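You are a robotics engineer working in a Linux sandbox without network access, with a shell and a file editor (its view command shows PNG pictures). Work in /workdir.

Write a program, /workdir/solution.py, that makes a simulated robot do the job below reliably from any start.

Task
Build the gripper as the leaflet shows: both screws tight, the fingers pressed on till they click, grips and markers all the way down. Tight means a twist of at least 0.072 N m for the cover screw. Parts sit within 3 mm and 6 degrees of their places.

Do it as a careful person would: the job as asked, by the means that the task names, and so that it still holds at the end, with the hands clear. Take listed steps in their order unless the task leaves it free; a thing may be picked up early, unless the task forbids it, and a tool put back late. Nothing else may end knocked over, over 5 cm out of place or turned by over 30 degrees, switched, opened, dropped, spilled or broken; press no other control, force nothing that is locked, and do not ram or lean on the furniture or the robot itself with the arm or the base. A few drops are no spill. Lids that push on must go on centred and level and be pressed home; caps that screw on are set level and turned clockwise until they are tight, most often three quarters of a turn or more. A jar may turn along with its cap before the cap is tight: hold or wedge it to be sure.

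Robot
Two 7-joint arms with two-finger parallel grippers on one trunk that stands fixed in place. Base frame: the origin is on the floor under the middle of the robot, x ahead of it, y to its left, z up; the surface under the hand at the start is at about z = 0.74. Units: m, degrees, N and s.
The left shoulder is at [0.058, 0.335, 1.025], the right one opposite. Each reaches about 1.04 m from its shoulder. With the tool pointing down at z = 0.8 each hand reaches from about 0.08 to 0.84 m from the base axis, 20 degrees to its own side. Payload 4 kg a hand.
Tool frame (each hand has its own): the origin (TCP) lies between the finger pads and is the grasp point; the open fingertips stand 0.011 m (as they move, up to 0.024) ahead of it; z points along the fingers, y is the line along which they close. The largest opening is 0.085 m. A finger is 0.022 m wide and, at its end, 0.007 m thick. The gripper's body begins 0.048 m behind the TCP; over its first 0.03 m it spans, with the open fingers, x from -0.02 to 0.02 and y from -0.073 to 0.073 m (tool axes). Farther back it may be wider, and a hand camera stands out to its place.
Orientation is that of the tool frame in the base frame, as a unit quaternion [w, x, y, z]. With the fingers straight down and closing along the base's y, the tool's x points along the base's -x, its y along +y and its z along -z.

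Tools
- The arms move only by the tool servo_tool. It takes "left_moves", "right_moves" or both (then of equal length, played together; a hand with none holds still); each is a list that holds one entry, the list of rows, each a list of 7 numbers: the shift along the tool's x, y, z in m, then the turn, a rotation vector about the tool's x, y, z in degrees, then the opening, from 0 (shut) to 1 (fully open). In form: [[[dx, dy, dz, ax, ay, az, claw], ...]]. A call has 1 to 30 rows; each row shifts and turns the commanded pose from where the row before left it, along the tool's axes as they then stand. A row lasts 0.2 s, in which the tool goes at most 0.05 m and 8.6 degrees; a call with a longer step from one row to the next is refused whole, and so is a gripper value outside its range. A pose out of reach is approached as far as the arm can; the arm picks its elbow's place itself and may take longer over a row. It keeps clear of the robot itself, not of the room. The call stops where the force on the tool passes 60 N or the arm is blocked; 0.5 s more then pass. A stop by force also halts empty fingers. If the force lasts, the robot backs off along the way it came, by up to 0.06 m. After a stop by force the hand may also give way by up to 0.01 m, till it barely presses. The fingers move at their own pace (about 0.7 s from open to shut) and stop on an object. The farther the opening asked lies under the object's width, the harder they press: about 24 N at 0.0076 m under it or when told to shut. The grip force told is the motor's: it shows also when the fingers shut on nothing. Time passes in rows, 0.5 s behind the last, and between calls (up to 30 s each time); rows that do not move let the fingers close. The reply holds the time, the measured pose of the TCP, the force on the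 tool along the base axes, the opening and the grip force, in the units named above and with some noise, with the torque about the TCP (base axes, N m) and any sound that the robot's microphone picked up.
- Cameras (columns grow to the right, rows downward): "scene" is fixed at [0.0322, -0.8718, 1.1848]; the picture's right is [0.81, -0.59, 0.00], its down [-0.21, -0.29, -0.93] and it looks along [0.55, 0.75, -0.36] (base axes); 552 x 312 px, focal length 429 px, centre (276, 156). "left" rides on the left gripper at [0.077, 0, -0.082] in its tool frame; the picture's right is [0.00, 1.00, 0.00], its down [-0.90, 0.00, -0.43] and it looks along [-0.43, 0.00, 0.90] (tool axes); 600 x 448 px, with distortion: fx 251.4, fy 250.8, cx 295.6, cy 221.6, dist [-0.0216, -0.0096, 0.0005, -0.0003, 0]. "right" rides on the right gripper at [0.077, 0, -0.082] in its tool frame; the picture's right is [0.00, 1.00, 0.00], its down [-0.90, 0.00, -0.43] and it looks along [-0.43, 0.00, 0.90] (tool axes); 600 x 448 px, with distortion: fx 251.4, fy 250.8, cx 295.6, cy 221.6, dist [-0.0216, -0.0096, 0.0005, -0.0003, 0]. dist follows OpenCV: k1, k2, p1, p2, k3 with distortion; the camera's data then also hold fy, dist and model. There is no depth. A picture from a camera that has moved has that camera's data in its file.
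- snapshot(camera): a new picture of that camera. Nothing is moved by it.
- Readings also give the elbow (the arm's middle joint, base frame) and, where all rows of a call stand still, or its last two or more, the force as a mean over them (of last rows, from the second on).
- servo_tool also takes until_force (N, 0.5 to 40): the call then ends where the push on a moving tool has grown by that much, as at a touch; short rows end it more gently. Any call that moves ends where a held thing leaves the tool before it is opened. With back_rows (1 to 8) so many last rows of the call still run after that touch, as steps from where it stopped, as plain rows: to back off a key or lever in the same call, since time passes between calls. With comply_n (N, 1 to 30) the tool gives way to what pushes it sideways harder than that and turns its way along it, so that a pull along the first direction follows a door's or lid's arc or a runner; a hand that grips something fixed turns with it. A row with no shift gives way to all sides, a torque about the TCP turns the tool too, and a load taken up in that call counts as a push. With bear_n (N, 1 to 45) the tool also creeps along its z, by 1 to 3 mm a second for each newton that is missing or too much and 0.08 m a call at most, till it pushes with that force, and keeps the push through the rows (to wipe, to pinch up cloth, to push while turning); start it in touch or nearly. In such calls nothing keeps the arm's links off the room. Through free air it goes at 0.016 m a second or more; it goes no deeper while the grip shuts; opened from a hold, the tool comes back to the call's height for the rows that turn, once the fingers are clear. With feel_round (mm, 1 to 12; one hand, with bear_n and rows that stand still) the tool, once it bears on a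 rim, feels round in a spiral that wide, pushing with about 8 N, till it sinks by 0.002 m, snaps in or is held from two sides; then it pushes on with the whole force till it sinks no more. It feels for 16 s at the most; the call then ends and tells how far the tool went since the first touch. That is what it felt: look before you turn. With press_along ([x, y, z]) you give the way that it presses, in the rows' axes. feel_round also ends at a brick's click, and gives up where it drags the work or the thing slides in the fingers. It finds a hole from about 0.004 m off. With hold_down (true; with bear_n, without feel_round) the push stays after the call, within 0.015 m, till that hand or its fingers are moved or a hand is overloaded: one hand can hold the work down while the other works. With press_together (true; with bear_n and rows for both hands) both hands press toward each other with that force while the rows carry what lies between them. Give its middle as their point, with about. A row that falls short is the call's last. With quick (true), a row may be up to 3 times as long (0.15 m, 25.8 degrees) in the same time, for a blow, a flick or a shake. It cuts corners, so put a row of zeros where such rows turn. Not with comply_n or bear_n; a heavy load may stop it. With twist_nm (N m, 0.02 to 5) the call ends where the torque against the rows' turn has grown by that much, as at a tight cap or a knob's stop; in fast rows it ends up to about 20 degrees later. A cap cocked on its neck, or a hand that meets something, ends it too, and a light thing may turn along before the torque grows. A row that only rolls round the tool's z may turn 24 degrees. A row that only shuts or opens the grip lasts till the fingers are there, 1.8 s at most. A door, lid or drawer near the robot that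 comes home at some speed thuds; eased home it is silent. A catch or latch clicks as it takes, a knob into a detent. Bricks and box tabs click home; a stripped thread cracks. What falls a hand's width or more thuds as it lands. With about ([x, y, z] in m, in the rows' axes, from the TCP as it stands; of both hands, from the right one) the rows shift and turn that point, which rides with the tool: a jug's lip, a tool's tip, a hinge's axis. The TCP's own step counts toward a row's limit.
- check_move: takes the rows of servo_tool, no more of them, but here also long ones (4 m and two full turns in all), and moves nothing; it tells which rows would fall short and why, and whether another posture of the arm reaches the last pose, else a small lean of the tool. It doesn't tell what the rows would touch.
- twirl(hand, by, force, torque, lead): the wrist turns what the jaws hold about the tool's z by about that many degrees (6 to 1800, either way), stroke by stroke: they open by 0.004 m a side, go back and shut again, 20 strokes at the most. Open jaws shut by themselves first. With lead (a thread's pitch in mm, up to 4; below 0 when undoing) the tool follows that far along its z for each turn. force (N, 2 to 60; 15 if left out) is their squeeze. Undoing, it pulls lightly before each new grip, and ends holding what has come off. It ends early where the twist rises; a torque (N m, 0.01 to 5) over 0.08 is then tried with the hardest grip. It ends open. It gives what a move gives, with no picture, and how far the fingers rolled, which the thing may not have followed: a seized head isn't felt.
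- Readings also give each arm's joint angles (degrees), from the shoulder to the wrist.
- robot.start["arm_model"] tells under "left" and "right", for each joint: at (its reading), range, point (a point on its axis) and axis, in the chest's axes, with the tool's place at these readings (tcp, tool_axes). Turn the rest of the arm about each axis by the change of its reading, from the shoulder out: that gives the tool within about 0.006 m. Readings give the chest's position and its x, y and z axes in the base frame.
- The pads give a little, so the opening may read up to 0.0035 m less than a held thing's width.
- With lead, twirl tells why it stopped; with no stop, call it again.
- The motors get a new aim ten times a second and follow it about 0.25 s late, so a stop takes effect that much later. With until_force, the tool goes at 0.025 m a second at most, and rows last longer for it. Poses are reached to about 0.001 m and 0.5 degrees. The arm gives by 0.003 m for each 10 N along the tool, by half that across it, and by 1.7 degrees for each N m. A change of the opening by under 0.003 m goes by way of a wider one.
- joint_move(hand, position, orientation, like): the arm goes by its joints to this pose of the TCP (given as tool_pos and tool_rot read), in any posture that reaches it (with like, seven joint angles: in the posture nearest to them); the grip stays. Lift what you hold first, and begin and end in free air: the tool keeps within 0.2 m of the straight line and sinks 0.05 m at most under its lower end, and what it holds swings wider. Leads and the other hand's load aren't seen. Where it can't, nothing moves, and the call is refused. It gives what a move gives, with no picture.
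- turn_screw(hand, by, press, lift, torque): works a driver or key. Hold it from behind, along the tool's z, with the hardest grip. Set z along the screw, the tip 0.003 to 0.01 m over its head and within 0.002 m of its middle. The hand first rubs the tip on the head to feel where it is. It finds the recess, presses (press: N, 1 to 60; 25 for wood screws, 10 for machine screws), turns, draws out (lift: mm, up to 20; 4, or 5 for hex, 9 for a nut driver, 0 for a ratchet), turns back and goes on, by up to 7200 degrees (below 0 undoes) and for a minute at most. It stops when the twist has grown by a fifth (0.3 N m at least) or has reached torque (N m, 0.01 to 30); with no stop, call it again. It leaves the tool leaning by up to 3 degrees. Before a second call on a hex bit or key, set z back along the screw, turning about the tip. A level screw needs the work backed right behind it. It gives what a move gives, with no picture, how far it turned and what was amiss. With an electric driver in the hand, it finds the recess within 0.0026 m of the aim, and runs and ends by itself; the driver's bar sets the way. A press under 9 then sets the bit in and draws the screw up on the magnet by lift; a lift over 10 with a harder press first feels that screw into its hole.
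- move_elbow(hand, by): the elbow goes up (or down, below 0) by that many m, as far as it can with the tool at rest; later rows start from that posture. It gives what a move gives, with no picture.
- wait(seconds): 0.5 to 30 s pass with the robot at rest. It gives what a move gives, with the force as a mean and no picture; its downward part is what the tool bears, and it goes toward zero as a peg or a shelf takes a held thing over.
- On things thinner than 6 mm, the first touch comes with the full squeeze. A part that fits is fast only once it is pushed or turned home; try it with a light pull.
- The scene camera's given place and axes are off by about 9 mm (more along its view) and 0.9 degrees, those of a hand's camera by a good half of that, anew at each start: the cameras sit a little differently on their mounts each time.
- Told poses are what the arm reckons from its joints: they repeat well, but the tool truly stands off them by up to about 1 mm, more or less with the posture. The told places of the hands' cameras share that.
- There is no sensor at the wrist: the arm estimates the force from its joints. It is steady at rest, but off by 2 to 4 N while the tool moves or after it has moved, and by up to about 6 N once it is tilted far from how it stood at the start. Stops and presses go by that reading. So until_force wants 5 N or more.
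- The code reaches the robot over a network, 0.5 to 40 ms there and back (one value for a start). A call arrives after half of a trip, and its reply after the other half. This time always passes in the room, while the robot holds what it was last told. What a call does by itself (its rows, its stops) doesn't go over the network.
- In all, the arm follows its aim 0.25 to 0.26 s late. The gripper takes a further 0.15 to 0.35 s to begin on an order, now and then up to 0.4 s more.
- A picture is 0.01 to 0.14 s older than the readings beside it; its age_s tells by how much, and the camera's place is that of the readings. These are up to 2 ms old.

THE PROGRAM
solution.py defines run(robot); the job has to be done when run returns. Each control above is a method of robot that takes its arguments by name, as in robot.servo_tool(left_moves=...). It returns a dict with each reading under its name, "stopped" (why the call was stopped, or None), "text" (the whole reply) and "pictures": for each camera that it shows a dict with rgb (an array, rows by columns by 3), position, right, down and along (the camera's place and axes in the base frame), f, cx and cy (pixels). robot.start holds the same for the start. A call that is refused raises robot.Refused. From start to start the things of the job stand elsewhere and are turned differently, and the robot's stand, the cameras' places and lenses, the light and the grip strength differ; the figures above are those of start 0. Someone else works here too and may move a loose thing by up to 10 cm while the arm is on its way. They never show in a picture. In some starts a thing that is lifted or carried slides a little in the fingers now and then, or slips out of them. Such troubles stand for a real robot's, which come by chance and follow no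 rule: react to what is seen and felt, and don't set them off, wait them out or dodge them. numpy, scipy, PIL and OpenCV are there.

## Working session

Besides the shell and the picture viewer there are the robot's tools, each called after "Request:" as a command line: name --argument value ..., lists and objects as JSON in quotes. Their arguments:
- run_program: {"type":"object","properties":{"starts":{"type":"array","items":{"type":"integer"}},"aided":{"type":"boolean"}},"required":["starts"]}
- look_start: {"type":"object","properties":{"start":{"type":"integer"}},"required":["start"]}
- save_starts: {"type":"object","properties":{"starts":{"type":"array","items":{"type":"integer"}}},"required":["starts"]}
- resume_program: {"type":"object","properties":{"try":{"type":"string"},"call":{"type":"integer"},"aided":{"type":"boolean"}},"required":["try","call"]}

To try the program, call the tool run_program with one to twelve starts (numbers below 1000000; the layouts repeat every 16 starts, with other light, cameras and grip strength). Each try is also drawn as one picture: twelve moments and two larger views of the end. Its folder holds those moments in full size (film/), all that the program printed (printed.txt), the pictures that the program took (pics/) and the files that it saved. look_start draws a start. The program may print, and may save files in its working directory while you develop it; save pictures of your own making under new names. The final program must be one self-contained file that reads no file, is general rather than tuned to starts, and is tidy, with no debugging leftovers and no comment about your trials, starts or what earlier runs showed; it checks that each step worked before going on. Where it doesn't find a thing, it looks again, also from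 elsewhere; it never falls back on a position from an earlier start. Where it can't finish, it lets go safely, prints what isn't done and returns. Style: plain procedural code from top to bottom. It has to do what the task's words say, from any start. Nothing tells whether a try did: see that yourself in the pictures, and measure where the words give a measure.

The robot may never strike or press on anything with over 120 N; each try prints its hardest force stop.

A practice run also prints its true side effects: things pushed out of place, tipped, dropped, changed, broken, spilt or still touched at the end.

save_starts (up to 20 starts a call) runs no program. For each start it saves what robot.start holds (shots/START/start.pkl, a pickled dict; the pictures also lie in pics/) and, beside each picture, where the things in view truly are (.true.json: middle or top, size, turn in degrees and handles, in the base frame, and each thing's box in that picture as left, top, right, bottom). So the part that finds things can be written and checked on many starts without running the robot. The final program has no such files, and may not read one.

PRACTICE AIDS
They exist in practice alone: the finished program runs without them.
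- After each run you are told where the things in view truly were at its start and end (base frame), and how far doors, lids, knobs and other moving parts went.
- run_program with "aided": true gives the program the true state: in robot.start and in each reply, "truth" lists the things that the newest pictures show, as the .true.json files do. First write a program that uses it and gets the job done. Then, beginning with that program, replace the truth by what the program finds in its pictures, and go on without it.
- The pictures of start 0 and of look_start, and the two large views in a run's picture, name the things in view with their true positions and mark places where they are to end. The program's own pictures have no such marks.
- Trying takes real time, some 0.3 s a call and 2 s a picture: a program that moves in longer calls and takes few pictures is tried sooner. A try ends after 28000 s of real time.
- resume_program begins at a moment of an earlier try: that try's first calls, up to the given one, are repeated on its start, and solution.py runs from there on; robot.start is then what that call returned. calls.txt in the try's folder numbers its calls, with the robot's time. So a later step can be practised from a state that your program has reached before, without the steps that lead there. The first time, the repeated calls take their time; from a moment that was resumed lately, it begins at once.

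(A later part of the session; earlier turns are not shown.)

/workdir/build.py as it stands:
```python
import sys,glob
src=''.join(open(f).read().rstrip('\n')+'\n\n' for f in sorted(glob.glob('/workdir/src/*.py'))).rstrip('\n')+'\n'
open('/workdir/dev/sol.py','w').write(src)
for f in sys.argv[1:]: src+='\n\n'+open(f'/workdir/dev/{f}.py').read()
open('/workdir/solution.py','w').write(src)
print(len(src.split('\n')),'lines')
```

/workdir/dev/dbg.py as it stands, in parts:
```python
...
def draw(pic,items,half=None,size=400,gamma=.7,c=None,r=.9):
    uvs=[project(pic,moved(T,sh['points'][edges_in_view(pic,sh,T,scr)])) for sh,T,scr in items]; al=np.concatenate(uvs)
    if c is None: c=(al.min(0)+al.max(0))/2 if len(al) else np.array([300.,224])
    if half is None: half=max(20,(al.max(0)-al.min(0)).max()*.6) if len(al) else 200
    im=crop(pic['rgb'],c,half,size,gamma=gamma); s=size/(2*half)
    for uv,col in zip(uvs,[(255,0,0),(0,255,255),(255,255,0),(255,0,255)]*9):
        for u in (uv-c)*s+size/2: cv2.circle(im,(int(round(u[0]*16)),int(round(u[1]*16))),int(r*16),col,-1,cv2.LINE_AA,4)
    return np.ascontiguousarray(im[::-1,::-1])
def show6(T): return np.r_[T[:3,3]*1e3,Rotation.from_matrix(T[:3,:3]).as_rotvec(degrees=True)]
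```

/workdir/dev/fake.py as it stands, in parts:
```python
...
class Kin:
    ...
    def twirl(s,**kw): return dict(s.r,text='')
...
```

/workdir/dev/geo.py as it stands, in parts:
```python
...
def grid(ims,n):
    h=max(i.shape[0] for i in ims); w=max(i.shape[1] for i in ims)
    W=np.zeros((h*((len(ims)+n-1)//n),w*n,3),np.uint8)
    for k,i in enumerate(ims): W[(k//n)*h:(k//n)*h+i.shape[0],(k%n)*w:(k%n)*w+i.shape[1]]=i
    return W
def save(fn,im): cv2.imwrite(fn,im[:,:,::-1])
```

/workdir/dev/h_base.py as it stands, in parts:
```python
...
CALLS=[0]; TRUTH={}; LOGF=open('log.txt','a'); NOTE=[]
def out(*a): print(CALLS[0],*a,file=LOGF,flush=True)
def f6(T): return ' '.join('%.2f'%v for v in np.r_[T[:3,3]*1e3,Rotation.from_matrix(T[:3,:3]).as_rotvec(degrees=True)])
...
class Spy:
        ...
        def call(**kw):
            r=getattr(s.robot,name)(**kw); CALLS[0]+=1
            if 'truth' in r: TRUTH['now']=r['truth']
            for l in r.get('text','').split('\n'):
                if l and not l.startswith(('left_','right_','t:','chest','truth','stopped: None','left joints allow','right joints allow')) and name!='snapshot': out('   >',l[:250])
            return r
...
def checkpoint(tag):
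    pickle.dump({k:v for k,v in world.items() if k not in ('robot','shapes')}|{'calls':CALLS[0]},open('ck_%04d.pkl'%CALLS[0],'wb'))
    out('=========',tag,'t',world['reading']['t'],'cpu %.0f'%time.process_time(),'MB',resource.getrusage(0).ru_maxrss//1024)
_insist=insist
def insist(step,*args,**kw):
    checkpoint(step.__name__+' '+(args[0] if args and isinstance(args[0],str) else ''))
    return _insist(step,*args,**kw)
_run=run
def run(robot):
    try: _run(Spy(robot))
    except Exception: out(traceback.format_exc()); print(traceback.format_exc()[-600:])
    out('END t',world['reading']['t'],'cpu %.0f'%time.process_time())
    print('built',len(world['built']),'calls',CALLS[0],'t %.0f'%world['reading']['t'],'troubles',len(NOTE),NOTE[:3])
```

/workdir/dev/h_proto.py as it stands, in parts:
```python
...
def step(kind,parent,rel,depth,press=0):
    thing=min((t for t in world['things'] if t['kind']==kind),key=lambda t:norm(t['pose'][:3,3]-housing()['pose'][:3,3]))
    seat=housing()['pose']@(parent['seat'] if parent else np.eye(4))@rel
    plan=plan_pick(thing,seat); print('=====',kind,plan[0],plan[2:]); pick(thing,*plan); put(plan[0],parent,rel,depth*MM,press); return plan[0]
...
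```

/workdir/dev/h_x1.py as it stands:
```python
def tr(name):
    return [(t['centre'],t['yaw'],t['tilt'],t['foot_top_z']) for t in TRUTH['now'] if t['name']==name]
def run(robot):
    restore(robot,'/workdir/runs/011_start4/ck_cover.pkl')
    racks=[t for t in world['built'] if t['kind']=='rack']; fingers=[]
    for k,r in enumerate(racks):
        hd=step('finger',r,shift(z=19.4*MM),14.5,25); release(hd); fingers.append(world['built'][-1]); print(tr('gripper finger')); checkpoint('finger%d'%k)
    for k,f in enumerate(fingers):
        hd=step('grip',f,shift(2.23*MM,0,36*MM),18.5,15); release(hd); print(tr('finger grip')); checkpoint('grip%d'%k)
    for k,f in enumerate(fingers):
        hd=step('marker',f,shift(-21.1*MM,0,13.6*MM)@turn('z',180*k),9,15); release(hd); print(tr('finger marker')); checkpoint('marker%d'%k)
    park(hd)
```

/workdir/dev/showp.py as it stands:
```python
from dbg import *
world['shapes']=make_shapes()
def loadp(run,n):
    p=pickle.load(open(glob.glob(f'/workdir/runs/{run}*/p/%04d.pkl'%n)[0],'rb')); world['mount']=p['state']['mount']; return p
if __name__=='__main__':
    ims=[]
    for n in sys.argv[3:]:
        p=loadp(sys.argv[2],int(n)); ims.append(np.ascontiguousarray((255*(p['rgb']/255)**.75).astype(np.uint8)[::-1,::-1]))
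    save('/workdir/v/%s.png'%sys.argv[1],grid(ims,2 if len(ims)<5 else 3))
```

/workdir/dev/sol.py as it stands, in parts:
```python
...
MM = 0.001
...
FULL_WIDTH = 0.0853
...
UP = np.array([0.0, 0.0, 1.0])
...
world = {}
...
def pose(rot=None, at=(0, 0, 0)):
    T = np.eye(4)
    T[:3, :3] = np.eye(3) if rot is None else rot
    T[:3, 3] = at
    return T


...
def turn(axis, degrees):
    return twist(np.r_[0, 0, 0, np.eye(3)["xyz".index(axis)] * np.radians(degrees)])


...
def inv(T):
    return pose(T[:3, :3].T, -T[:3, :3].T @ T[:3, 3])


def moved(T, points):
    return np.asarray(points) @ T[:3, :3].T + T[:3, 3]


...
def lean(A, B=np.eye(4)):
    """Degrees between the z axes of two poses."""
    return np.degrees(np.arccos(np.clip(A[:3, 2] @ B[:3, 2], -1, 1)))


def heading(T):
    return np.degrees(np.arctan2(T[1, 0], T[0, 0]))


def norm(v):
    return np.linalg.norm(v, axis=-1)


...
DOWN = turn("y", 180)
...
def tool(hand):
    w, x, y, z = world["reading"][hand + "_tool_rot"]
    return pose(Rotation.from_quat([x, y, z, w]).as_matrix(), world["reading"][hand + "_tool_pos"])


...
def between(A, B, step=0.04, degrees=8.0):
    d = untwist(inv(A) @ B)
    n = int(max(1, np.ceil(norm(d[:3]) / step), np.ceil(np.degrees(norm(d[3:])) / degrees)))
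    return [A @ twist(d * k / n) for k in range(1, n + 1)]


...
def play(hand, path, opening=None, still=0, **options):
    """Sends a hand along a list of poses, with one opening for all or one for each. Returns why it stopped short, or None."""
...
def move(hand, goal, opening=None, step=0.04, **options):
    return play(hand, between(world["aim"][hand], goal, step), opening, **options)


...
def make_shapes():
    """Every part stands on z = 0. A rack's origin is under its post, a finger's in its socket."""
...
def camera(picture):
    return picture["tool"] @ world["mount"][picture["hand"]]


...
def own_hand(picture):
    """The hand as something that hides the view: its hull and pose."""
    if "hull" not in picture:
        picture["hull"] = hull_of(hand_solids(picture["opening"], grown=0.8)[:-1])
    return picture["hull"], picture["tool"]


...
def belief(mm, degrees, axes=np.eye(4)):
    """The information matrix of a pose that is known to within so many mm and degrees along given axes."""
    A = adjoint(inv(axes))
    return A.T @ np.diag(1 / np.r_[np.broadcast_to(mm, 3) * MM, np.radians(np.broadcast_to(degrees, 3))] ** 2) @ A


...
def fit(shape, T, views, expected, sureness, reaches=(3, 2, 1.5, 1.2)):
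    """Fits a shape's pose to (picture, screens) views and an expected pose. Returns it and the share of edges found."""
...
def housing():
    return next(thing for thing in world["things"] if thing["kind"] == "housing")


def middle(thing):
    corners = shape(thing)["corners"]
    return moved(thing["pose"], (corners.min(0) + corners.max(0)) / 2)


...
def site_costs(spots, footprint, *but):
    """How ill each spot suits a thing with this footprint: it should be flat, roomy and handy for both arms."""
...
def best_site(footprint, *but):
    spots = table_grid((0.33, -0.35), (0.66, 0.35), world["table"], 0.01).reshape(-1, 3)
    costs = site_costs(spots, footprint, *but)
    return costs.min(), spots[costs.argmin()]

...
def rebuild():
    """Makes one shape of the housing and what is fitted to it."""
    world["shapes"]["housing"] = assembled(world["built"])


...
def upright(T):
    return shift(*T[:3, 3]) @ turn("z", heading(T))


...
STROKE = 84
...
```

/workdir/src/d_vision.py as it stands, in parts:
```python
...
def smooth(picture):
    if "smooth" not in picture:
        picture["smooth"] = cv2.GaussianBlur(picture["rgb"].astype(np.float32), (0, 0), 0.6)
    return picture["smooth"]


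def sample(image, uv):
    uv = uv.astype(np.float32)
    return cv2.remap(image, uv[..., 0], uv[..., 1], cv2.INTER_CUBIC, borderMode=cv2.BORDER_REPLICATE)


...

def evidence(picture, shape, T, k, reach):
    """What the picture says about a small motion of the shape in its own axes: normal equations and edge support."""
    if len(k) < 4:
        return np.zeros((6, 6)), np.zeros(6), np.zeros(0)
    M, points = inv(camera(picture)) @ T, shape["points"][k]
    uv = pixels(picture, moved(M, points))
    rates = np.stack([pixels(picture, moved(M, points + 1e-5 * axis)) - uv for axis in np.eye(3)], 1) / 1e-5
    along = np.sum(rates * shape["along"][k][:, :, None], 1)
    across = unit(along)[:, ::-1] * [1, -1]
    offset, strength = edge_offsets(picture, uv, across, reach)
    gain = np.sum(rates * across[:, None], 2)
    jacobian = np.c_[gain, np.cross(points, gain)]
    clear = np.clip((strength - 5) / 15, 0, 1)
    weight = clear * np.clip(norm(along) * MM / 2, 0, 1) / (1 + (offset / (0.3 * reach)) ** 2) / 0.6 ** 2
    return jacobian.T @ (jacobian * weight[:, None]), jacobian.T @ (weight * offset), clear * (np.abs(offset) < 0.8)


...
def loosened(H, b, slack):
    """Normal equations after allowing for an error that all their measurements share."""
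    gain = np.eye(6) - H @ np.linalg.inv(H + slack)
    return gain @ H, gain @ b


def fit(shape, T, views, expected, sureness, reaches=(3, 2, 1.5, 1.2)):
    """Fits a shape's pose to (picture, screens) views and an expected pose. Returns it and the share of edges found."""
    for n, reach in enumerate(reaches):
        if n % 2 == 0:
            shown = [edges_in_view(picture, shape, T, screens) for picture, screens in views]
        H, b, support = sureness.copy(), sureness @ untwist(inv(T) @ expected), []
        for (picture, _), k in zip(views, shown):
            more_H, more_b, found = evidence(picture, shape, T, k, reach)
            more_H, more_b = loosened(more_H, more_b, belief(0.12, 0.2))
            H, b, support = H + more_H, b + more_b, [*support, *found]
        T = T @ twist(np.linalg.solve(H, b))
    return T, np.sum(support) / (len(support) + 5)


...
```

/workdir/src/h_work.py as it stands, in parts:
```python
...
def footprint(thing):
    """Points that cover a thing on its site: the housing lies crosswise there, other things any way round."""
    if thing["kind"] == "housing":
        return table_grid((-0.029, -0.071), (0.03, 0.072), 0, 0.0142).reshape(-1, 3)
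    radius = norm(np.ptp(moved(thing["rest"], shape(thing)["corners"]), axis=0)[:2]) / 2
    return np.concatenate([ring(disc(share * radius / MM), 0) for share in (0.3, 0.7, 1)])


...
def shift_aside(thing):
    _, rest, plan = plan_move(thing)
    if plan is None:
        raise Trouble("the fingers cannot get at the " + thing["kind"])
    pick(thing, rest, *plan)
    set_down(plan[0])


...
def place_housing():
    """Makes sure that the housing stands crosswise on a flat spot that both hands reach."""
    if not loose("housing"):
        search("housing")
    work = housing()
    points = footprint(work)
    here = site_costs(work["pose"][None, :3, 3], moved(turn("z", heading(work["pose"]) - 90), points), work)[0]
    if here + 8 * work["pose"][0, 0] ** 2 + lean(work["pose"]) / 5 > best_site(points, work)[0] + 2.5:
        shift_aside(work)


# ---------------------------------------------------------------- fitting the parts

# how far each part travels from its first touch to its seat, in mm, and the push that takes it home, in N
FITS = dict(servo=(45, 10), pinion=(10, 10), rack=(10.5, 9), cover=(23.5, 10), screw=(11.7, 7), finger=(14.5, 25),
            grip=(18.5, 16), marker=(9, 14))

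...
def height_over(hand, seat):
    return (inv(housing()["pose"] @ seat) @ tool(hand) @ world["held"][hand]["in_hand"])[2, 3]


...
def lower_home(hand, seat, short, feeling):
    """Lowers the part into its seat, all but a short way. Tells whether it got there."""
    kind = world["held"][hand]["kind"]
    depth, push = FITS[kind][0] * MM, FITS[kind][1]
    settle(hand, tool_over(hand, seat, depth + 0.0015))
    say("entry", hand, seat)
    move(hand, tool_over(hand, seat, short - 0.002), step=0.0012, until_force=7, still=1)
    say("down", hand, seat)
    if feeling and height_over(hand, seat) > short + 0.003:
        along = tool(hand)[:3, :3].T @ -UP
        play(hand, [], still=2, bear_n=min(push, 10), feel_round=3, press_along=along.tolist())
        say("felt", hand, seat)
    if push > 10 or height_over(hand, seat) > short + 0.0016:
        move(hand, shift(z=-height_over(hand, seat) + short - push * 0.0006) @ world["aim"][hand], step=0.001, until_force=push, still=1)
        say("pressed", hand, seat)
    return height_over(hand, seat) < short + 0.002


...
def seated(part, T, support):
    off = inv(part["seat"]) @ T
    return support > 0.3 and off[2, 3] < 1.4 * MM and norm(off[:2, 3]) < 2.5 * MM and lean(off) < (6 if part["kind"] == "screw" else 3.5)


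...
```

```bash
cd /workdir/dev; cat > ov.py <<'EOF'
# python ov.py OUT RUN kind call... : fit kind freely in logged picture(s) and draw
from showp import *
def state_pose(p,kind):
    st=p['state']; C=camera(p); c=[]
    for k,T in st['things']:
        if k==kind: c.append(T)
    for h,(k,T) in st['held'].items():
        if k==kind and h==p['hand']: return p['tool']@T
    H=[T for k,T in st['things'] if k=='housing']
    for k,T in st['built']:
        if k==kind: c.append(H[0]@T)
    return min(c,key=lambda T:norm(T[:3,3]-p['tool'][:3,3]))
if __name__=='__main__':
    ims=[]; kind=sys.argv[3]
    for n in sys.argv[4:]:
        p=loadp(sys.argv[2],int(n)); T0=state_pose(p,kind); sh=world['shapes'][kind]
        T,s=fit(sh,T0,[(p,[own_hand(p)])],T0,belief(5,3),(3,2,1.5,1.2,1.2,1.2)); print(n,show6(T0),show6(T),s)
        ims+=[draw(p,[(sh,T,[own_hand(p)])],size=520,r=.8)]
    save('/workdir/v/%s.png'%sys.argv[1],grid(ims,2 if len(ims)<5 else 3))
EOF
ls ../runs/020_start4/p | tr '\n' ' '; python ov.py a 020_start4 rack 105 108 227 230
```

```text
0004.pkl 0006.pkl 0008.pkl 0010.pkl 0012.pkl 0014.pkl 0017.pkl 0019.pkl 0021.pkl 0023.pkl 0025.pkl 0027.pkl 0029.pkl 0032.pkl 0038.pkl 0044.pkl 0047.pkl 0054.pkl 0057.pkl 0069.pkl 0071.pkl 0073.pkl 0076.pkl 0086.pkl 0089.pkl 0100.pkl 0102.pkl 0105.pkl 0108.pkl 0118.pkl 0121.pkl 0127.pkl 0130.pkl 0141.pkl 0144.pkl 0156.pkl 0162.pkl 0165.pkl 0172.pkl 0175.pkl 0186.pkl 0189.pkl 0200.pkl 0203.pkl 0215.pkl 0217.pkl 0222.pkl 0224.pkl 0227.pkl 0230.pkl 0240.pkl 0243.pkl 0254.pkl 0256.pkl 0261.pkl 0263.pkl 0268.pkl 0271.pkl 0280.pkl 0288.pkl 0291.pkl 0293.pkl 0295.pkl 0297.pkl 0300.pkl 0302.pkl 0304.pkl 0306.pkl 0309.pkl 0311.pkl 0315.pkl 0317.pkl 0319.pkl 0321.pkl 0323.pkl 0326.pkl 0329.pkl 0331.pkl 0333.pkl 0335.pkl 105 [584.33 -23.18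 739.5    0.5   -0.26  88.19] [584.71 -22.53 742.54   3.1    3.12  89.16] 0.50319177
108 [585.93 -22.31 741.83   0.47   0.83  88.19] [585.94 -22.66 742.7    1.02   2.13  88.29] 0.79376554
227 [663.19  54.54 739.05  -0.68   0.35 -53.9 ] [662.62  54.52 740.76   0.41   0.24 -53.28] 0.77890354
230 [662.75  54.52 740.33   0.17   0.12 -53.34] [662.09  54.72 741.07   0.84   0.14 -53.1 ] 0.80053014
```

View /workdir/v/a.png

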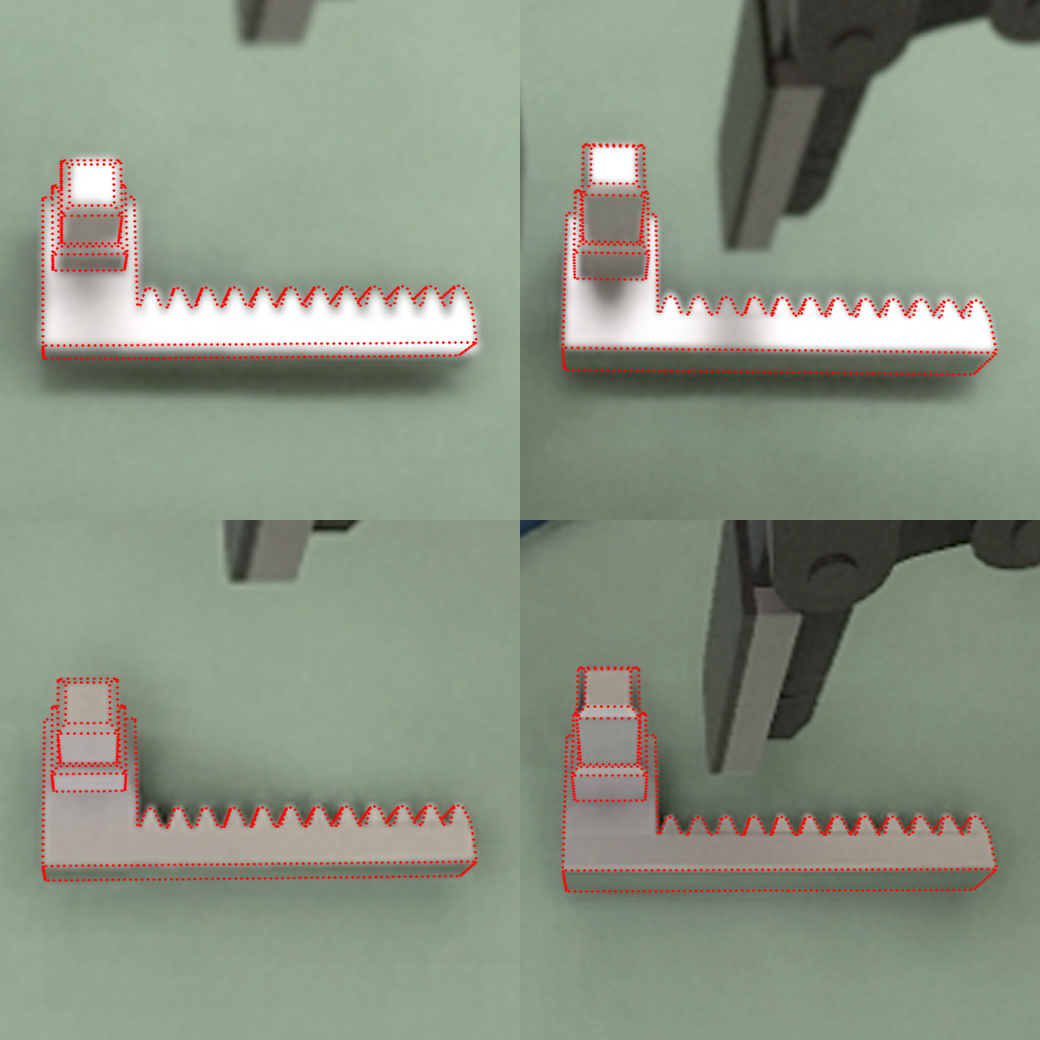

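```bash
cd /workdir; python - <<'EOF'
p='src/d_vision.py'; s=open(p).read()
s=s.replace("""    jacobian = np.c_[gain, np.cross(points, gain)]
    clear = np.clip((strength - 5) / 15, 0, 1)
    weight = clear * np.clip(norm(along) * MM / 2, 0, 1) / (1 + (offset / (0.3 * reach)) ** 2) / 0.6 ** 2
    return jacobian.T @ (jacobian * weight[:, None]), jacobian.T @ (weight * offset), clear * (np.abs(offset) < 0.8)
""","""    sides = sample(smooth(picture), uv[:, None] + across[:, None] * (offset[:, None] + [-2, 2])[..., None]).mean(2).clip(min=1)
    bloom = np.c_[np.diff(sides) / sides.sum(1, keepdims=True), np.diff(np.clip((sides - 205) / 40, 0, 1))]
    jacobian = np.c_[gain, np.cross(points, gain), bloom]
    clear = np.clip((strength - 5) / 15, 0, 1)
    weight = clear * np.clip(norm(along) * MM / 2, 0, 1) / (1 + (offset / (0.3 * reach)) ** 2) / 0.6 ** 2
    H, b = jacobian.T @ (jacobian * weight[:, None]), jacobian.T @ (weight * offset)
    share = H[:6, 6:] @ np.linalg.inv(H[6:, 6:] + np.eye(2) * BLOOM)
    return H[:6, :6] - share @ H[6:, :6], b[:6] - share @ b[6:], clear * (np.abs(offset) < 0.8)
""")
s=s.replace("def evidence(","BLOOM=1.0\nDEPTH=0.12\ndef evidence(")
s=s.replace("""            more_H, more_b = loosened(more_H, more_b, belief(0.12, 0.2))
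""","""            sight = pose(Rotation.align_vectors([moved(inv(T), camera(picture)[:3, 3])], [UP])[0].as_matrix())
            more_H, more_b = loosened(more_H, more_b, belief([0.12, 0.12, DEPTH], 0.2, sight))
""")
open(p,'w').write(s)
EOF
python build.py h_base; cd dev; cat > t1.py <<'EOF'
from ov import *
cases={'020_start4':[('housing',29,32),('servo',44,47),('pinion',73,76),('rack',105,108),('rack',162,165),('rack',227,230),('housing',54,57),('housing',118,121)],'020_start1':[('housing',54,57),('servo',74,77),('pinion',106,109),('pinion',124,127),('housing',87,90)]}
for run,cs in cases.items():
  for kind,a,b in cs:
    ps=[loadp(run,a),loadp(run,b)]; T0=state_pose(ps[1],kind); sh=world['shapes'][kind]; o=[]
    for BL,D in((1e6,.12),(1,.12),(1,.8),(1e6,.8)):
        sol.BLOOM,sol.DEPTH=BL,D
        V=[(p,[own_hand(p)]+([(world['shapes'][p['load']['kind']]['hull'],p['tool']@p['load']['in_hand'])] if p['load'] else [])) for p in ps]
        r=[fit(sh,T0,v,upright(T0),belief([20,20,20],[.5,.5,20]),(2,1.5,1.2,1.2,1.2,1.2))[0] for v in (V[:1],V[1:],V)]
        o.append(' '.join('%.1f'%(T[2,3]*1e3-700) for T in r))
    print(run[-1],ps[0]['hand'][0],'%-8s'%kind,' | '.join(o))
EOF
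python t1.py
```

```text
1713 lines
4 l housing  39.4 39.7 39.6 | 39.6 39.9 39.8 | 39.6 39.9 39.7 | 39.4 39.7 39.5
4 l servo    39.6 39.8 39.7 | 39.6 40.0 39.9 | 39.6 40.0 39.9 | 39.6 39.8 39.9
4 l pinion   37.0 38.3 37.8 | 36.9 38.3 37.8 | 36.9 38.3 37.5 | 36.9 38.3 37.6
4 r rack     42.8 42.0 42.4 | 41.0 40.6 40.9 | 41.0 40.6 41.1 | 42.8 42.0 42.6
4 r rack     39.6 39.3 39.5 | 39.2 38.7 38.7 | 39.2 38.7 39.1 | 39.6 39.3 39.7
4 l rack     40.5 40.8 40.5 | 40.2 40.4 40.1 | 40.2 40.4 40.1 | 40.5 40.8 40.5
4 l housing  36.8 37.4 37.3 | 37.1 37.6 37.4 | 37.0 37.6 37.5 | 36.8 37.4 37.3
4 r housing  36.4 36.7 36.6 | 37.0 37.2 37.1 | 37.0 37.2 37.5 | 36.4 36.7 37.1
1 r housing  38.9 39.1 39.0 | 39.3 39.5 39.4 | 39.4 39.5 39.5 | 38.9 39.1 39.2
1 l servo    39.2 39.8 39.7 | 39.3 40.0 39.9 | 39.3 40.0 40.1 | 39.2 39.8 40.0
1 l pinion   39.5 40.4 40.3 | 39.6 40.4 40.3 | 39.6 40.4 40.2 | 39.6 40.3 40.2
1 l pinion   37.2 38.4 38.3 | 38.6 38.6 38.7 | 38.5 38.6 38.8 | 37.2 38.4 38.4
1 l housing  37.3 37.3 37.3 | 37.7 37.6 37.5 | 37.7 37.6 37.7 | 37.3 37.3 37.4
```

```bash
cd /workdir; python - <<'EOF'
p='src/d_vision.py'; s=open(p).read()
s=s.replace("BLOOM=1.0\nDEPTH=0.12\n","").replace("np.eye(2) * BLOOM","np.eye(2)")
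s=s.replace("""            sight = pose(Rotation.align_vectors([moved(inv(T), camera(picture)[:3, 3])], [UP])[0].as_matrix())
            more_H, more_b = loosened(more_H, more_b, belief([0.12, 0.12, DEPTH], 0.2, sight))
""","""            more_H, more_b = loosened(more_H, more_b, belief(0.12, 0.2))
""")
s=s.replace('''    """What the picture says about a small motion of the shape in its own axes: normal equations and edge support."""''','''    """What the picture says about a small motion of the shape in its own axes: normal equations and edge support.

    Bright areas bloom into their darker neighbours; how far they do is fitted along with the motion."""''')
open(p,'w').write(s)

p='src/h_work.py'; s=open(p).read()
s=s.replace('''# how far each part travels from its first touch to its seat, in mm, and the push that takes it home, in N
FITS = dict(servo=(45, 10), pinion=(10, 10), rack=(10.5, 9), cover=(23.5, 10), screw=(11.7, 7), finger=(14.5, 25),
            grip=(18.5, 16), marker=(9, 14))''','''# how far each part travels from its first touch to its seat (mm), the push that takes it home (N),
# and the height over its seat (mm) from which on it counts as caught on something
FITS = dict(servo=(45, 10, 3), pinion=(10, 10, 2.6), rack=(10.5, 9, 3.6), cover=(23.5, 10, 2.6), screw=(11.7, 7, 2.4),
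            finger=(14.5, 25, 2.6), grip=(18.5, 16, 2.2), marker=(9, 14, 2.2))''')
s=s.replace('''    depth, push = FITS[kind][0] * MM, FITS[kind][1]
    settle''','''    depth, push, caught = np.multiply(FITS[kind], [MM, 1, MM])
    settle''')
s=s.replace("if feeling and height_over(hand, seat) > short + 0.003:","if feeling and height_over(hand, seat) > short + caught:")
s=s.replace("return height_over(hand, seat) < short + 0.002","return height_over(hand, seat) < short + caught")
s=s.replace("""    return support > 0.3 and off[2, 3] < 1.4 * MM and norm""","""    return support > 0.3 and off[2, 3] < FITS[part["kind"]][2] * MM and norm""")
s=s.replace('''    work = housing()
    points = footprint(work)
    here = site_costs(work["pose"][None, :3, 3], moved(turn("z", heading(work["pose"]) - 90), points), work)[0]
    if here + 8 * work["pose"][0, 0] ** 2 + lean(work["pose"]) / 5 > best_site(points, work)[0] + 2.5:
        shift_aside(work)
''','''    work = housing()
    if "site" not in work or norm(work["site"] - middle(work)) > 0.02:
        points = footprint(work)
        here = site_costs(work["pose"][None, :3, 3], moved(turn("z", heading(work["pose"]) - 90), points), work)[0]
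        if here + 8 * work["pose"][0, 0] ** 2 + lean(work["pose"]) / 5 > best_site(points, work)[0] + 2.5:
            shift_aside(work)
        work["site"] = middle(work)
''')
open(p,'w').write(s)
EOF
python build.py h_base
```

```text
1715 lines
```

Request:
run_program --starts '[4,1]' --aided true

```text
start 4: the program ran to its end; ended at 1037 s after 621 calls; force stops 0; side effects: none; picture: runs/021_start4/film.png
truly, at the start (base frame, m): gripper housing middle [0.45, -0.001, 0.766], turned 18.0 degrees; servo middle [0.453, -0.114, 0.762], turned -145.0 degrees; pinion middle [0.397, -0.099, 0.743], turned 73.0 degrees; jaw rack middle [0.675, 0.029, 0.757], turned -53.0 degrees; jaw rack middle [0.591, 0.005, 0.757], turned 88.0 degrees; slotted cover middle [0.672, 0.15, 0.744], turned 165.0 degrees; finger grip middle [0.45, 0.339, 0.752], turned 113.0 degrees; finger marker middle [0.563, -0.063, 0.749], turned -87.0 degrees; finger grip middle [0.384, 0.285, 0.75], turned 59.0 degrees; finger marker middle [0.754, -0.038, 0.749], turned -13.0 degrees; cover screw middle [0.582, -0.221, 0.75], turned 54.0 degrees; cover screw middle [0.554, -0.361, 0.75], turned 151.0 degrees; gripper finger middle [0.712, -0.109, 0.767], turned 42.0 degrees; gripper finger middle [0.566, 0.305, 0.767], turned -165.0 degrees; cross screwdriver middle [0.709, -0.275, 0.755], turned 170.0 degrees; rover battery middle [0.509, -0.48, 0.753], turned -90.0 degrees
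truly, at the end (base frame, m): gripper housing middle [0.389, 0.048, 0.764], turned 90.0 degrees; jaw rack middle [0.383, 0.055, 0.797], turned -90.0 degrees; jaw rack middle [0.395, 0.041, 0.797], turned 90.0 degrees; slotted cover middle [0.389, 0.048, 0.795], turned 90.0 degrees; finger grip middle [0.45, 0.339, 0.752], turned 113.0 degrees; finger marker middle [0.563, -0.063, 0.749], turned -87.0 degrees; finger grip middle [0.384, 0.285, 0.75], turned 59.0 degrees; finger marker middle [0.754, -0.038, 0.749], turned -13.0 degrees; cover screw middle [0.389, 0.108, 0.793], turned 21.0 degrees; gripper finger middle [0.712, -0.109, 0.767], turned 42.0 degrees; gripper finger middle [0.566, 0.305, 0.767], turned -165.0 degrees; rover battery middle [0.509, -0.48, 0.753], turned -90.0 degrees; gear motor middle [0.509, -0.591, 0.751], turned 90.0 degrees; rover wheel middle [0.596, -0.591, 0.772], turned 0.0 degrees; rover deck middle [0.649, -0.455, 0.748], turned -90.0 degrees; range sensor middle [0.677, -0.59, 0.755], turned -90.0 degrees
Not finished: the hand was stopped at the screw
built 7 calls 621 t 1037 troubles 7 ['388 the hand was stopped at the screw', '424 the hand was stopped at the screw', '455 the hand was stopped at the screw']

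start 1: the program ran to its end; ended at 980 s after 604 calls; force stops 0; side effects: none; picture: runs/021_start1/film.png
truly, at the start (base frame, m): gripper housing middle [0.495, -0.165, 0.766], turned 170.0 degrees; servo middle [0.621, 0.095, 0.762], turned -140.0 degrees; pinion middle [0.723, 0.032, 0.745], turned -114.0 degrees; jaw rack middle [0.652, -0.097, 0.757], turned -13.0 degrees; jaw rack middle [0.55, -0.453, 0.757], turned 65.0 degrees; slotted cover middle [0.492, 0.109, 0.744], turned -64.0 degrees; finger grip middle [0.905, 0.088, 0.752], turned -150.0 degrees; finger marker middle [0.624, -0.212, 0.749], turned -138.0 degrees; finger grip middle [0.729, -0.066, 0.752], turned 90.0 degrees; finger marker middle [0.742, -0.224, 0.749], turned 114.0 degrees; cover screw middle [0.713, -0.125, 0.75], turned 16.0 degrees; cover screw middle [0.643, -0.053, 0.75], turned 102.0 degrees; gripper finger middle [0.756, -0.28, 0.767], turned 44.0 degrees; gripper finger middle [0.687, 0.161, 0.767], turned -73.0 degrees; cross screwdriver middle [0.738, -0.442, 0.755], turned -156.0 degrees; rover battery middle [0.559, -0.63, 0.753], turned -90.0 degrees
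truly, at the end (base frame, m): gripper housing middle [0.393, -0.021, 0.764], turned -94.0 degrees; servo middle [0.393, -0.02, 0.768], turned -93.0 degrees; jaw rack middle [0.388, -0.013, 0.797], turned -94.0 degrees; jaw rack middle [0.399, -0.026, 0.797], turned 86.0 degrees; slotted cover middle [0.393, -0.02, 0.795], turned -94.0 degrees; finger marker middle [0.624, -0.212, 0.749], turned -138.0 degrees; finger grip middle [0.729, -0.066, 0.752], turned 90.0 degrees; finger marker middle [0.742, -0.224, 0.749], turned 114.0 degrees; cover screw middle [0.397, 0.039, 0.797], turned -17.0 degrees; cover screw middle [0.39, -0.081, 0.793], turned -48.0 degrees; gripper finger middle [0.756, -0.28, 0.767], turned 44.0 degrees; gripper finger middle [0.687, 0.161, 0.767], turned -73.0 degrees; rover battery middle [0.559, -0.63, 0.753], turned -90.0 degrees; cross screwdriver middle [0.738, -0.442, 0.755], turned -156.0 degrees; rover deck middle [0.699, -0.605, 0.748], turned -90.0 degrees; rover wheel middle [0.645, -0.741, 0.772], turned 0.0 degrees
Not finished: the hand was stopped at the screw
built 7 calls 604 t 980 troubles 7 ['387 the hand was stopped at the screw', '419 the hand was stopped at the screw', '449 the hand was stopped at the screw']
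```

```bash
cd /workdir; cat > dev/lg.sh <<'EOF'
#!/bin/bash
# lg.sh RUN FROM TO [filter]
awk -v a=$2 -v b=$3 '$1>=a && $1<=b' /workdir/runs/$1*/log.txt | sed -e 's/the force on the tool changed by as much as was asked.*/FORCE/' -e 's/np.float64//g; s/array//g' | grep -Ev "${4:-^$}" | cut -c1-${5:-170}
EOF
chmod +x dev/lg.sh; dev/lg.sh 021_start4 100 425 ' (hold|confirm|between|work|width|plan|parent) '
```

```text
102 entry 0.55 0.83 10.71 0.20 -0.38 0.26 F [-0.2, 0.0, -0.5]
103 down 0.88 -0.15 0.41 0.37 -0.36 0.19 F [-0.5, 1.9, 3.7]
109 inspect pinion sup 0.83 d 0.33 -0.84 0.66 -0.46 -0.08 0.32 | at -1.10 0.30 42.78 -0.40 0.35 -102.74
109 ========= add rack t 161.6 cpu 114 MB 295
132 entry -0.23 0.82 11.40 0.28 0.17 -0.05 F [-1.4, 1.2, 0.6]
133    > stopped in row 13 (right hand): FORCE
133 down -0.34 0.23 1.30 0.28 0.05 -0.05 F [0.3, 1.0, 1.4]
139 inspect rack sup 0.64 d 0.47 -0.68 1.20 -1.19 0.18 0.15 | at -35.51 -0.68 43.50 -1.19 0.18 0.15
139 ========= add rack t 198.4 cpu 118 MB 295
164 entry 0.01 -0.06 11.70 0.32 -0.04 -0.27 F [0.3, -0.2, -1.1]
165    > stopped in row 13 (left hand): FORCE
165 down 0.10 0.22 0.90 0.32 -0.04 -0.27 F [-0.1, 0.0, -0.4]
171 inspect rack sup 0.84 d 0.37 0.07 0.39 -0.72 0.04 -0.16 | at 35.61 -0.07 42.69 -0.06 -1.14 179.84
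171 ========= add cover t 238.3 cpu 121 MB 295
172    > left hand out of reach, approached as far as the arm can: row 1
195 entry -0.28 0.76 25.49 -0.25 -0.05 -0.23 F [0.0, 0.1, -2.1]
196 down -0.24 0.54 0.19 -0.09 -0.05 -0.23 F [-0.8, -0.5, 5.6]
202 inspect cover sup 0.92 d 0.05 -0.05 -0.10 -0.10 0.17 -0.01 | at 0.05 -0.05 52.60 -0.10 0.17 -0.01
202 ========= add screw t 282.6 cpu 126 MB 295
227 entry -0.20 -0.49 13.21 0.05 0.05 -0.05 F [-1.2, 1.1, 0.5]
228    > stopped in row 14 (right hand): FORCE
228 down -0.11 -0.18 2.01 -0.11 0.04 -0.05 F [-1.2, 0.2, 1.8]
229    > stopped in row 6 (right hand): FORCE
229 pressed 0.08 0.02 1.91 -0.11 0.04 -0.05 F [-1.8, 0.9, 2.4]
235 inspect screw sup 0.53 d 0.50 1.12 3.70 -0.34 -0.02 0.05 | at 61.15 -0.53 52.40 -0.28 0.25 -89.95
237    > stopped in row 19 (right hand): FORCE
242 inspect screw sup 0.61 d -0.13 0.55 1.19 -0.03 0.01 -0.05 | at 60.58 0.09 49.89 -0.01 0.04 -90.05
242 ========= add screw t 342.9 cpu 138 MB 295
264 entry -0.25 -0.21 13.26 -0.12 0.12 0.02 F [-0.3, 0.3, 0.5]
265    > stopped in row 7 (right hand): FORCE
265 down -0.41 -0.36 10.06 -0.20 0.20 0.02 F [-1.9, 0.7, 1.2]
266    > stopped in row 5 (right hand): FORCE
266 pressed -0.31 -0.26 10.06 -0.20 0.20 0.02 F [-1.1, 0.5, 0.9]
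274 entry 0.24 -0.20 13.08 -0.03 -0.23 -0.35 F [-0.8, -0.6, -0.2]
275    > stopped in row 6 (right hand): FORCE
275 down 0.33 -0.39 9.98 -0.03 -0.23 -0.35 F [-1.3, 0.0, 2.0]
276    > the right tool went since the first touch: [-0.0002, 0.0015, -0.0115]
276    > stopped in row 2 (right hand): it sank and bears again, or is held from two sides; the commanded pose is now the measured one
276 felt 0.18 1.34 -1.72 -0.03 -0.23 -0.35 F [-0.7, 0.4, 1.6]
282 inspect screw sup 0.69 d 0.47 0.59 1.03 -0.26 -0.17 -0.05 | at -59.38 -0.49 49.73 -0.34 0.07 -90.05
282 ========= tighten  t 397.4 cpu 147 MB 295
284    > right hand out of reach, approached as far as the arm can: row 1
284 brace right 180 35 down
293 head screw sup 0.51 d 0.03 -0.01 -1.09 -0.08 0.02 -0.00 | at 60.56 0.06 47.61 -0.05 0.08 -90.06
300    > stopped in row 12 (left hand): FORCE
300 touch 0.0002
310 strokes 0 [60.5543  0.0618 47.6934] 0.5263455 [  62.2   33.6   39.7  116.4  -32.7   41.  -133.7] [ 0.2176  0.1179 -0.7998]
312    > fingers rolled: 50.0
312    > strokes: 1
318 strokes 1 [6.05584e+01 5.02000e-02 4.74927e+01] 0.53104144 [  61.8   33.6   39.2  116.4  -32.8   40.8 -133.5] [-0.5934 -0.4753 -0.0995]
326 strokes 2 [6.05576e+01 5.66000e-02 4.79553e+01] 0.6552717 [  61.8   33.7   39.3  116.3  -32.7   40.9 -133.9] [-0.3384  0.2894  0.3008]
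334 strokes 3 [60.5408  0.0715 47.1684] 0.58065176 [  62.1   33.5   39.3  116.6  -32.3   40.6 -134.4] [ 0.6413  0.0945 -0.7002]
342 strokes 4 [60.5323  0.0824 46.8861] 0.59560245 [  61.6   33.7   39.   116.3  -32.5   40.9 -133.8] [-0.7113 -0.0439 -0.0991]
349 strokes 5 [60.5168  0.0987 46.4684] 0.566812 [  62.    33.7   39.4  116.3  -32.8   41.  -134. ] [-0.3112 -0.4907 -0.2998]
352 strokes 6 [60.5094  0.1063 46.29  ] 0.5169998 [  61.9   33.6   39.5  116.4  -33.    41.  -133.7] [-0.1313  0.2077 -0.4994]
359 strokes 7 [60.4982  0.1143 45.6821] 0.60947686 [  62.1   33.7   39.3  116.5  -32.6   40.6 -134.2] [-0.4752 -0.9069  0.2001]
361    > fingers rolled: 50.0
361    > strokes: 1
370 strokes 8 [60.4968  0.1186 44.7976] 0.71924096 [  62.1   33.6   39.5  116.4  -32.6   40.8 -133.9] [-0.3984  0.5059 -0.799 ]
372    > fingers rolled: 11.0
372    > strokes: 2
372    > stopped: the twist at the wrist rose to the torque asked for
379 strokes 9 [60.4735  0.1373 45.3196] 0.675032 [  62.    33.9   39.6  116.   -32.7   41.5 -134.1] [-0.1543 -0.2162 -0.1997]
382 strokes 10 [60.4776  0.1366 44.7444] 0.7776003 [  62.4   33.7   39.7  116.2  -32.5   41.  -134.5] [-0.2881 -0.0669 -0.5995]
384    > fingers rolled: 21.0
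384    > strokes: 2
384    > stopped: the twist at the wrist rose to the torque asked for
388    > stopped in row 5 (left hand): the held thing left the tool; the commanded pose is now the measured one
388 TROUBLE the hand was stopped at the screw @ insist tighten stroke
395    > right hand out of reach, approached as far as the arm can: row 1
395 brace right 180 35 down
404 head screw sup 0.77 d 0.08 -0.02 0.41 0.06 0.16 0.00 | at 60.46 0.05 45.16 0.17 0.07 -90.05
411    > stopped in row 9 (left hand): FORCE
411 touch -0.0004
424    > stopped in row 3 (left hand): the held thing left the tool; the commanded pose is now the measured one
424 TROUBLE the hand was stopped at the screw @ insist tighten stroke
```

```bash
cd /workdir; dev/lg.sh 021_start1 170 460 ' (hold|confirm|between|work|width|plan|parent) ' 150;  dev/lg.sh 021_start4 380 424; sed -n 380,425p runs/021_start4/calls.txt | cut -c1-150 | awk 'NR%3==0'
```

```text
187 entry -0.92 -0.81 11.77 -0.16 0.27 -0.03 F [-1.2, 0.3, 0.8]
188    > stopped in row 12 (right hand): FORCE
188 down -0.53 -0.60 0.67 -0.16 0.15 -0.03 F [-0.6, 0.2, 2.0]
194 inspect rack sup 0.74 d -0.17 -0.58 0.57 -0.92 0.22 -0.02 | at 36.22 0.58 42.87 -0.35 -1.44 179.98
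194 ========= add cover t 280.9 cpu 127 MB 292
216 entry 0.00 -0.27 25.13 -0.28 0.02 -0.16 F [-0.9, 0.2, 0.4]
217    > stopped in row 24 (left hand): FORCE
217 down -0.45 0.58 0.43 0.05 0.18 -0.16 F [-1.4, 0.3, -0.1]
223 inspect cover sup 0.95 d -0.23 -0.03 -0.19 0.28 -0.07 -0.03 | at 0.23 0.03 52.51 0.11 0.45 179.97
223 ========= add screw t 320.4 cpu 132 MB 292
248 entry 0.35 -0.87 13.19 -0.13 -0.14 -0.11 F [-1.0, 0.8, 1.5]
249    > stopped in row 14 (right hand): FORCE
249 down -0.85 -0.18 -0.01 -0.05 -0.00 -0.11 F [-0.7, 0.2, 2.0]
255 inspect screw sup 0.70 d -0.44 0.41 1.08 -0.14 -0.18 0.01 | at 59.53 0.13 49.78 -0.09 -0.21 30.01
255 ========= add screw t 367.9 cpu 142 MB 292
256    > right hand out of reach, approached as far as the arm can: row 1
280 entry -0.72 -0.74 12.68 -0.26 -0.14 -0.18 F [-0.3, -0.3, 1.5]
281    > stopped in row 7 (right hand): FORCE
281 down -0.62 -0.14 9.69 -0.26 -0.14 -0.18 F [-1.4, 0.4, 1.6]
282    > stopped in row 5 (right hand): FORCE
282 pressed -0.52 -0.14 9.69 -0.26 -0.14 -0.18 F [-2.4, 1.6, 1.3]
294 entry 0.09 0.45 13.28 0.11 0.03 -0.17 F [-0.3, 0.6, 1.0]
295    > stopped in row 7 (right hand): FORCE
295 down -0.31 -0.44 9.88 0.11 0.03 -0.17 F [-0.2, 1.1, 2.2]
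296    > the right tool went since the first touch: [0.0004, 0.0003, -0.0079]
296    > stopped in row 2 (right hand): it sank and bears again, or is held from two sides; the commanded pose is now the measured one
296 felt 0.29 -0.13 1.98 0.11 0.03 -0.17 F [-0.9, 1.0, 1.8]
297    > stopped in row 6 (right hand): FORCE
297 pressed 0.39 -0.13 1.98 0.11 0.03 -0.17 F [-2.1, -1.2, 1.6]
303 inspect screw sup 0.58 d 0.22 0.92 4.44 -0.45 -0.06 -0.02 | at -60.81 0.25 53.14 -0.31 -0.40 89.98
305    > stopped in row 17 (right hand): FORCE
310 inspect screw sup 0.71 d -0.25 0.40 1.53 -0.08 0.03 0.01 | at -60.28 -0.22 50.23 -0.08 -0.04 90.01
310 ========= tighten  t 435.4 cpu 152 MB 292
312    > right hand out of reach, approached as far as the arm can: row 1
312 brace left 180 35 down
321 head screw sup 0.65 d 0.07 -0.07 0.50 0.18 0.14 0.01 | at 59.62 0.11 49.20 0.14 0.19 30.02
328    > stopped in row 12 (right hand): FORCE
328 touch 0.0001
340 strokes 0 [59.6481  0.0791 48.2221] 0.47057092 [ 47.5  31.7  14.2 111.6 -11.7  37.9 -75.8] [-0.0719 -0.2016 -0.2004]
342    > fingers rolled: 50.0
342    > strokes: 1
346 strokes 1 [5.96773e+01 4.76000e-02 4.73523e+01] 0.3524298 [ 47.6  31.6  14.4 111.6 -11.9  38.1 -75.8] [ 0.2108 -0.2267 -0.9   ]
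353 strokes 2 [5.96897e+01 3.55000e-02 4.69115e+01] 0.31198004 [ 47.5  31.7  14.1 111.4 -11.6  38.3 -76.3] [-0.3406 -0.0358 -0.6008]
356 strokes 3 [5.97140e+01 7.20000e-03 4.70651e+01] 0.5328413 [ 47.1  31.7  13.8 111.5 -11.5  38.  -76.1] [-0.1733 -0.5476 -0.4005]
359 strokes 4 [ 5.97383e+01 -2.08000e-02  4.64056e+01] 0.44870576 [ 46.8  31.7  13.2 111.5 -10.9  37.9 -76.9] [-0.3663 -0.3175 -0.1008]
362 strokes 5 [ 5.97536e+01 -3.73000e-02  4.54205e+01] 0.39026287 [ 46.6  31.7  12.8 111.3 -10.4  38.1 -77.3] [-0.2894 -0.2533 -0.2007]
369 strokes 6 [ 5.97757e+01 -5.81000e-02  4.49928e+01] 0.62110263 [ 46.2  31.8  12.8 111.3 -10.9  38.2 -76.4] [ 0.7356 -0.6992  0.0008]
377 strokes 7 [59.8027 -0.0876 44.3474] 0.4446752 [ 46.3  31.6  12.5 111.3 -10.   38.2 -77.8] [ 0.0579 -0.3551 -1.2002]
379    > fingers rolled: 0.0
379    > strokes: 0
387    > stopped in row 24 (right hand): the held thing left the tool; the commanded pose is now the measured one
387 TROUBLE the hand was stopped at the screw @ insist tighten stroke
393    > left hand out of reach, approached as far as the arm can: row 1
395    > right hand out of reach, approached as far as the arm can: row 1
395 brace left 180 35 down
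404 head screw sup 0.71 d -0.04 -0.04 -0.27 0.14 -0.11 -0.00 | at 59.79 -0.14 44.08 0.17 -0.07 30.02
409    > stopped in row 12 (right hand): FORCE
409 touch 0.0002
419    > stopped in row 5 (right hand): the held thing left the tool; the commanded pose is now the measured one
419 TROUBLE the hand was stopped at the screw @ insist tighten stroke
425 brace left 180 35 down
434 head screw sup 0.71 d 0.01 -0.16 -0.34 0.29 -0.07 0.00 | at 59.88 -0.27 43.74 0.30 0.01 30.02
441    > stopped in row 11 (right hand): FORCE
441 touch 0.0001
449    > stopped in row 5 (right hand): the held thing left the tool; the commanded pose is now the measured one
449 TROUBLE the hand was stopped at the screw @ insist tighten stroke
455 brace left 180 35 down
382 strokes 10 [60.4776  0.1366 44.7444] 0.7776003 [  62.4   33.7   39.7  116.2  -32.5   41.  -134.5] [-0.2881 -0.0669 -0.5995]
384    > fingers rolled: 21.0
384    > strokes: 2
384    > stopped: the twist at the wrist rose to the torque asked for
388    > stopped in row 5 (left hand): the held thing left the tool; the commanded pose is now the measured one
388 TROUBLE the hand was stopped at the screw @ insist tighten stroke
395    > right hand out of reach, approached as far as the arm can: row 1
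395 brace right 180 35 down
397 confirm housing sup 0.80 d 0.24 -0.36 0.24 -0.26 0.03 0.01 | at 382.32 49.62 738.21 -0.29 -0.22 89.85
397 work housing sup 0.81 d 0.13 0.13 0.11 0.29 -0.04 -0.00 | at 382.19 49.75 738.33 -0.03 -0.03 89.85
400 width 0.058 0.058 37.1
402 confirm housing sup 0.79 d -0.48 -0.52 -0.36 -0.21 0.19 0.06 | at 382.70 49.27 737.96 -0.34 -0.04 89.91
402 work housing sup 0.79 d 0.10 0.08 0.08 0.21 -0.15 0.02 | at 382.62 49.37 738.04 -0.06 0.01 89.93
404 work housing sup 0.79 d -0.22 -0.16 -0.23 -0.06 0.02 -0.06 | at 382.78 49.15 737.81 -0.12 -0.02 89.87
404 head screw sup 0.77 d 0.08 -0.02 0.41 0.06 0.16 0.00 | at 60.46 0.05 45.16 0.17 0.07 -90.05
411    > stopped in row 9 (left hand): FORCE
411 touch -0.0004
424    > stopped in row 3 (left hand): the held thing left the tool; the commanded pose is now the measured one
424 TROUBLE the hand was stopped at the screw @ insist tighten stroke
382 637.9 s snapshot
385 653.8 s servo_tool
388 657.9 s servo_tool
391 661.5 s servo_tool
394 669.7 s servo_tool
397 674.3 s snapshot
400 684.7 s servo_tool
403 689.2 s servo_tool
406 691.9 s servo_tool
409 694.7 s servo_tool
412 698.8 s servo_tool
415 701.6 s servo_tool
418 704.4 s servo_tool
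421 707.2 s servo_tool
424 710.8 s servo_tool
```

```bash
cd /workdir; python - <<'EOF'
p='dev/h_base.py'; s=open(p).read()
s=s.replace("""|{'calls':CALLS[0]},""","""|{'calls':CALLS[0],'results':RESULTS},""")
s=s.replace("""def insist(step,*args,**kw):
    checkpoint(step.__name__+' '+(args[0] if args and isinstance(args[0],str) else ''))
    return _insist(step,*args,**kw)
""","""RESULTS=[]; SKIP=[]
def insist(step,*args,**kw):
    if SKIP: RESULTS.append(SKIP.pop(0)); return RESULTS[-1]
    checkpoint(step.__name__+' '+(args[0] if args and isinstance(args[0],str) else ''))
    RESULTS.append(_insist(step,*args,**kw)); return RESULTS[-1]
def restore(robot,path):
    world.update(pickle.load(open(path,'rb'))); CALLS[0]=world.pop('calls'); SKIP[:]=world.pop('results',world['built']); world['robot']=robot
    world['shapes']=make_shapes(); world['shapes']['shell']=world['shapes']['housing']; rebuild()
""")
open(p,'w').write(s)
open('dev/h_res.py','w').write("""RES=open('/workdir/dev/res.txt').read().strip()
def setup(robot): restore(robot,RES)
def survey(): pass
""")
open('dev/h_x1.py','w').write("""def run(robot):
    robot=Spy(robot); restore(robot,'/workdir/runs/021_start1/ck_0310.pkl'); hand='right'
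    def tw(**kw):
        r=robot.twirl(hand=hand,**kw); world['reading']=r; world['aim'][hand]=tool(hand)
        out(kw,r['stopped'],'w',r[hand+'_gripper_width'],f6(tool(hand)@DOWN),r[hand+'_ft_torque'],r[hand+'_contact_force'])
    def yaw():
        robot.snapshot(camera=hand); out([(t['yaw'],t['centre']) for t in TRUTH['now'] if t['name'] in('cover screw','gripper housing')])
    world['reading']=robot.wait(seconds=.5); world['aim'][hand]=start=tool(hand); world['claw'][hand]=.015/FULL_WIDTH; yaw()
    for k in range(8):
        move(hand,start@turn('z',15),.015,still=1)
        tw(by=50,force=15,lead=.7,torque=.1); yaw()
        move(hand,start,.015,still=1)
        there=between(start,start@turn('z',STROKE),degrees=21.1); path=[start]+there+there[-1:]+there[-2::-1]+[start]
        out('stroke',play(hand,path,[0.]*5+[.015]*5)); yaw()
        play(hand,[],.015,still=2); move(hand,start,.015,still=1)
""")
EOF
python build.py h_base h_x1
```

```text
1737 lines
```

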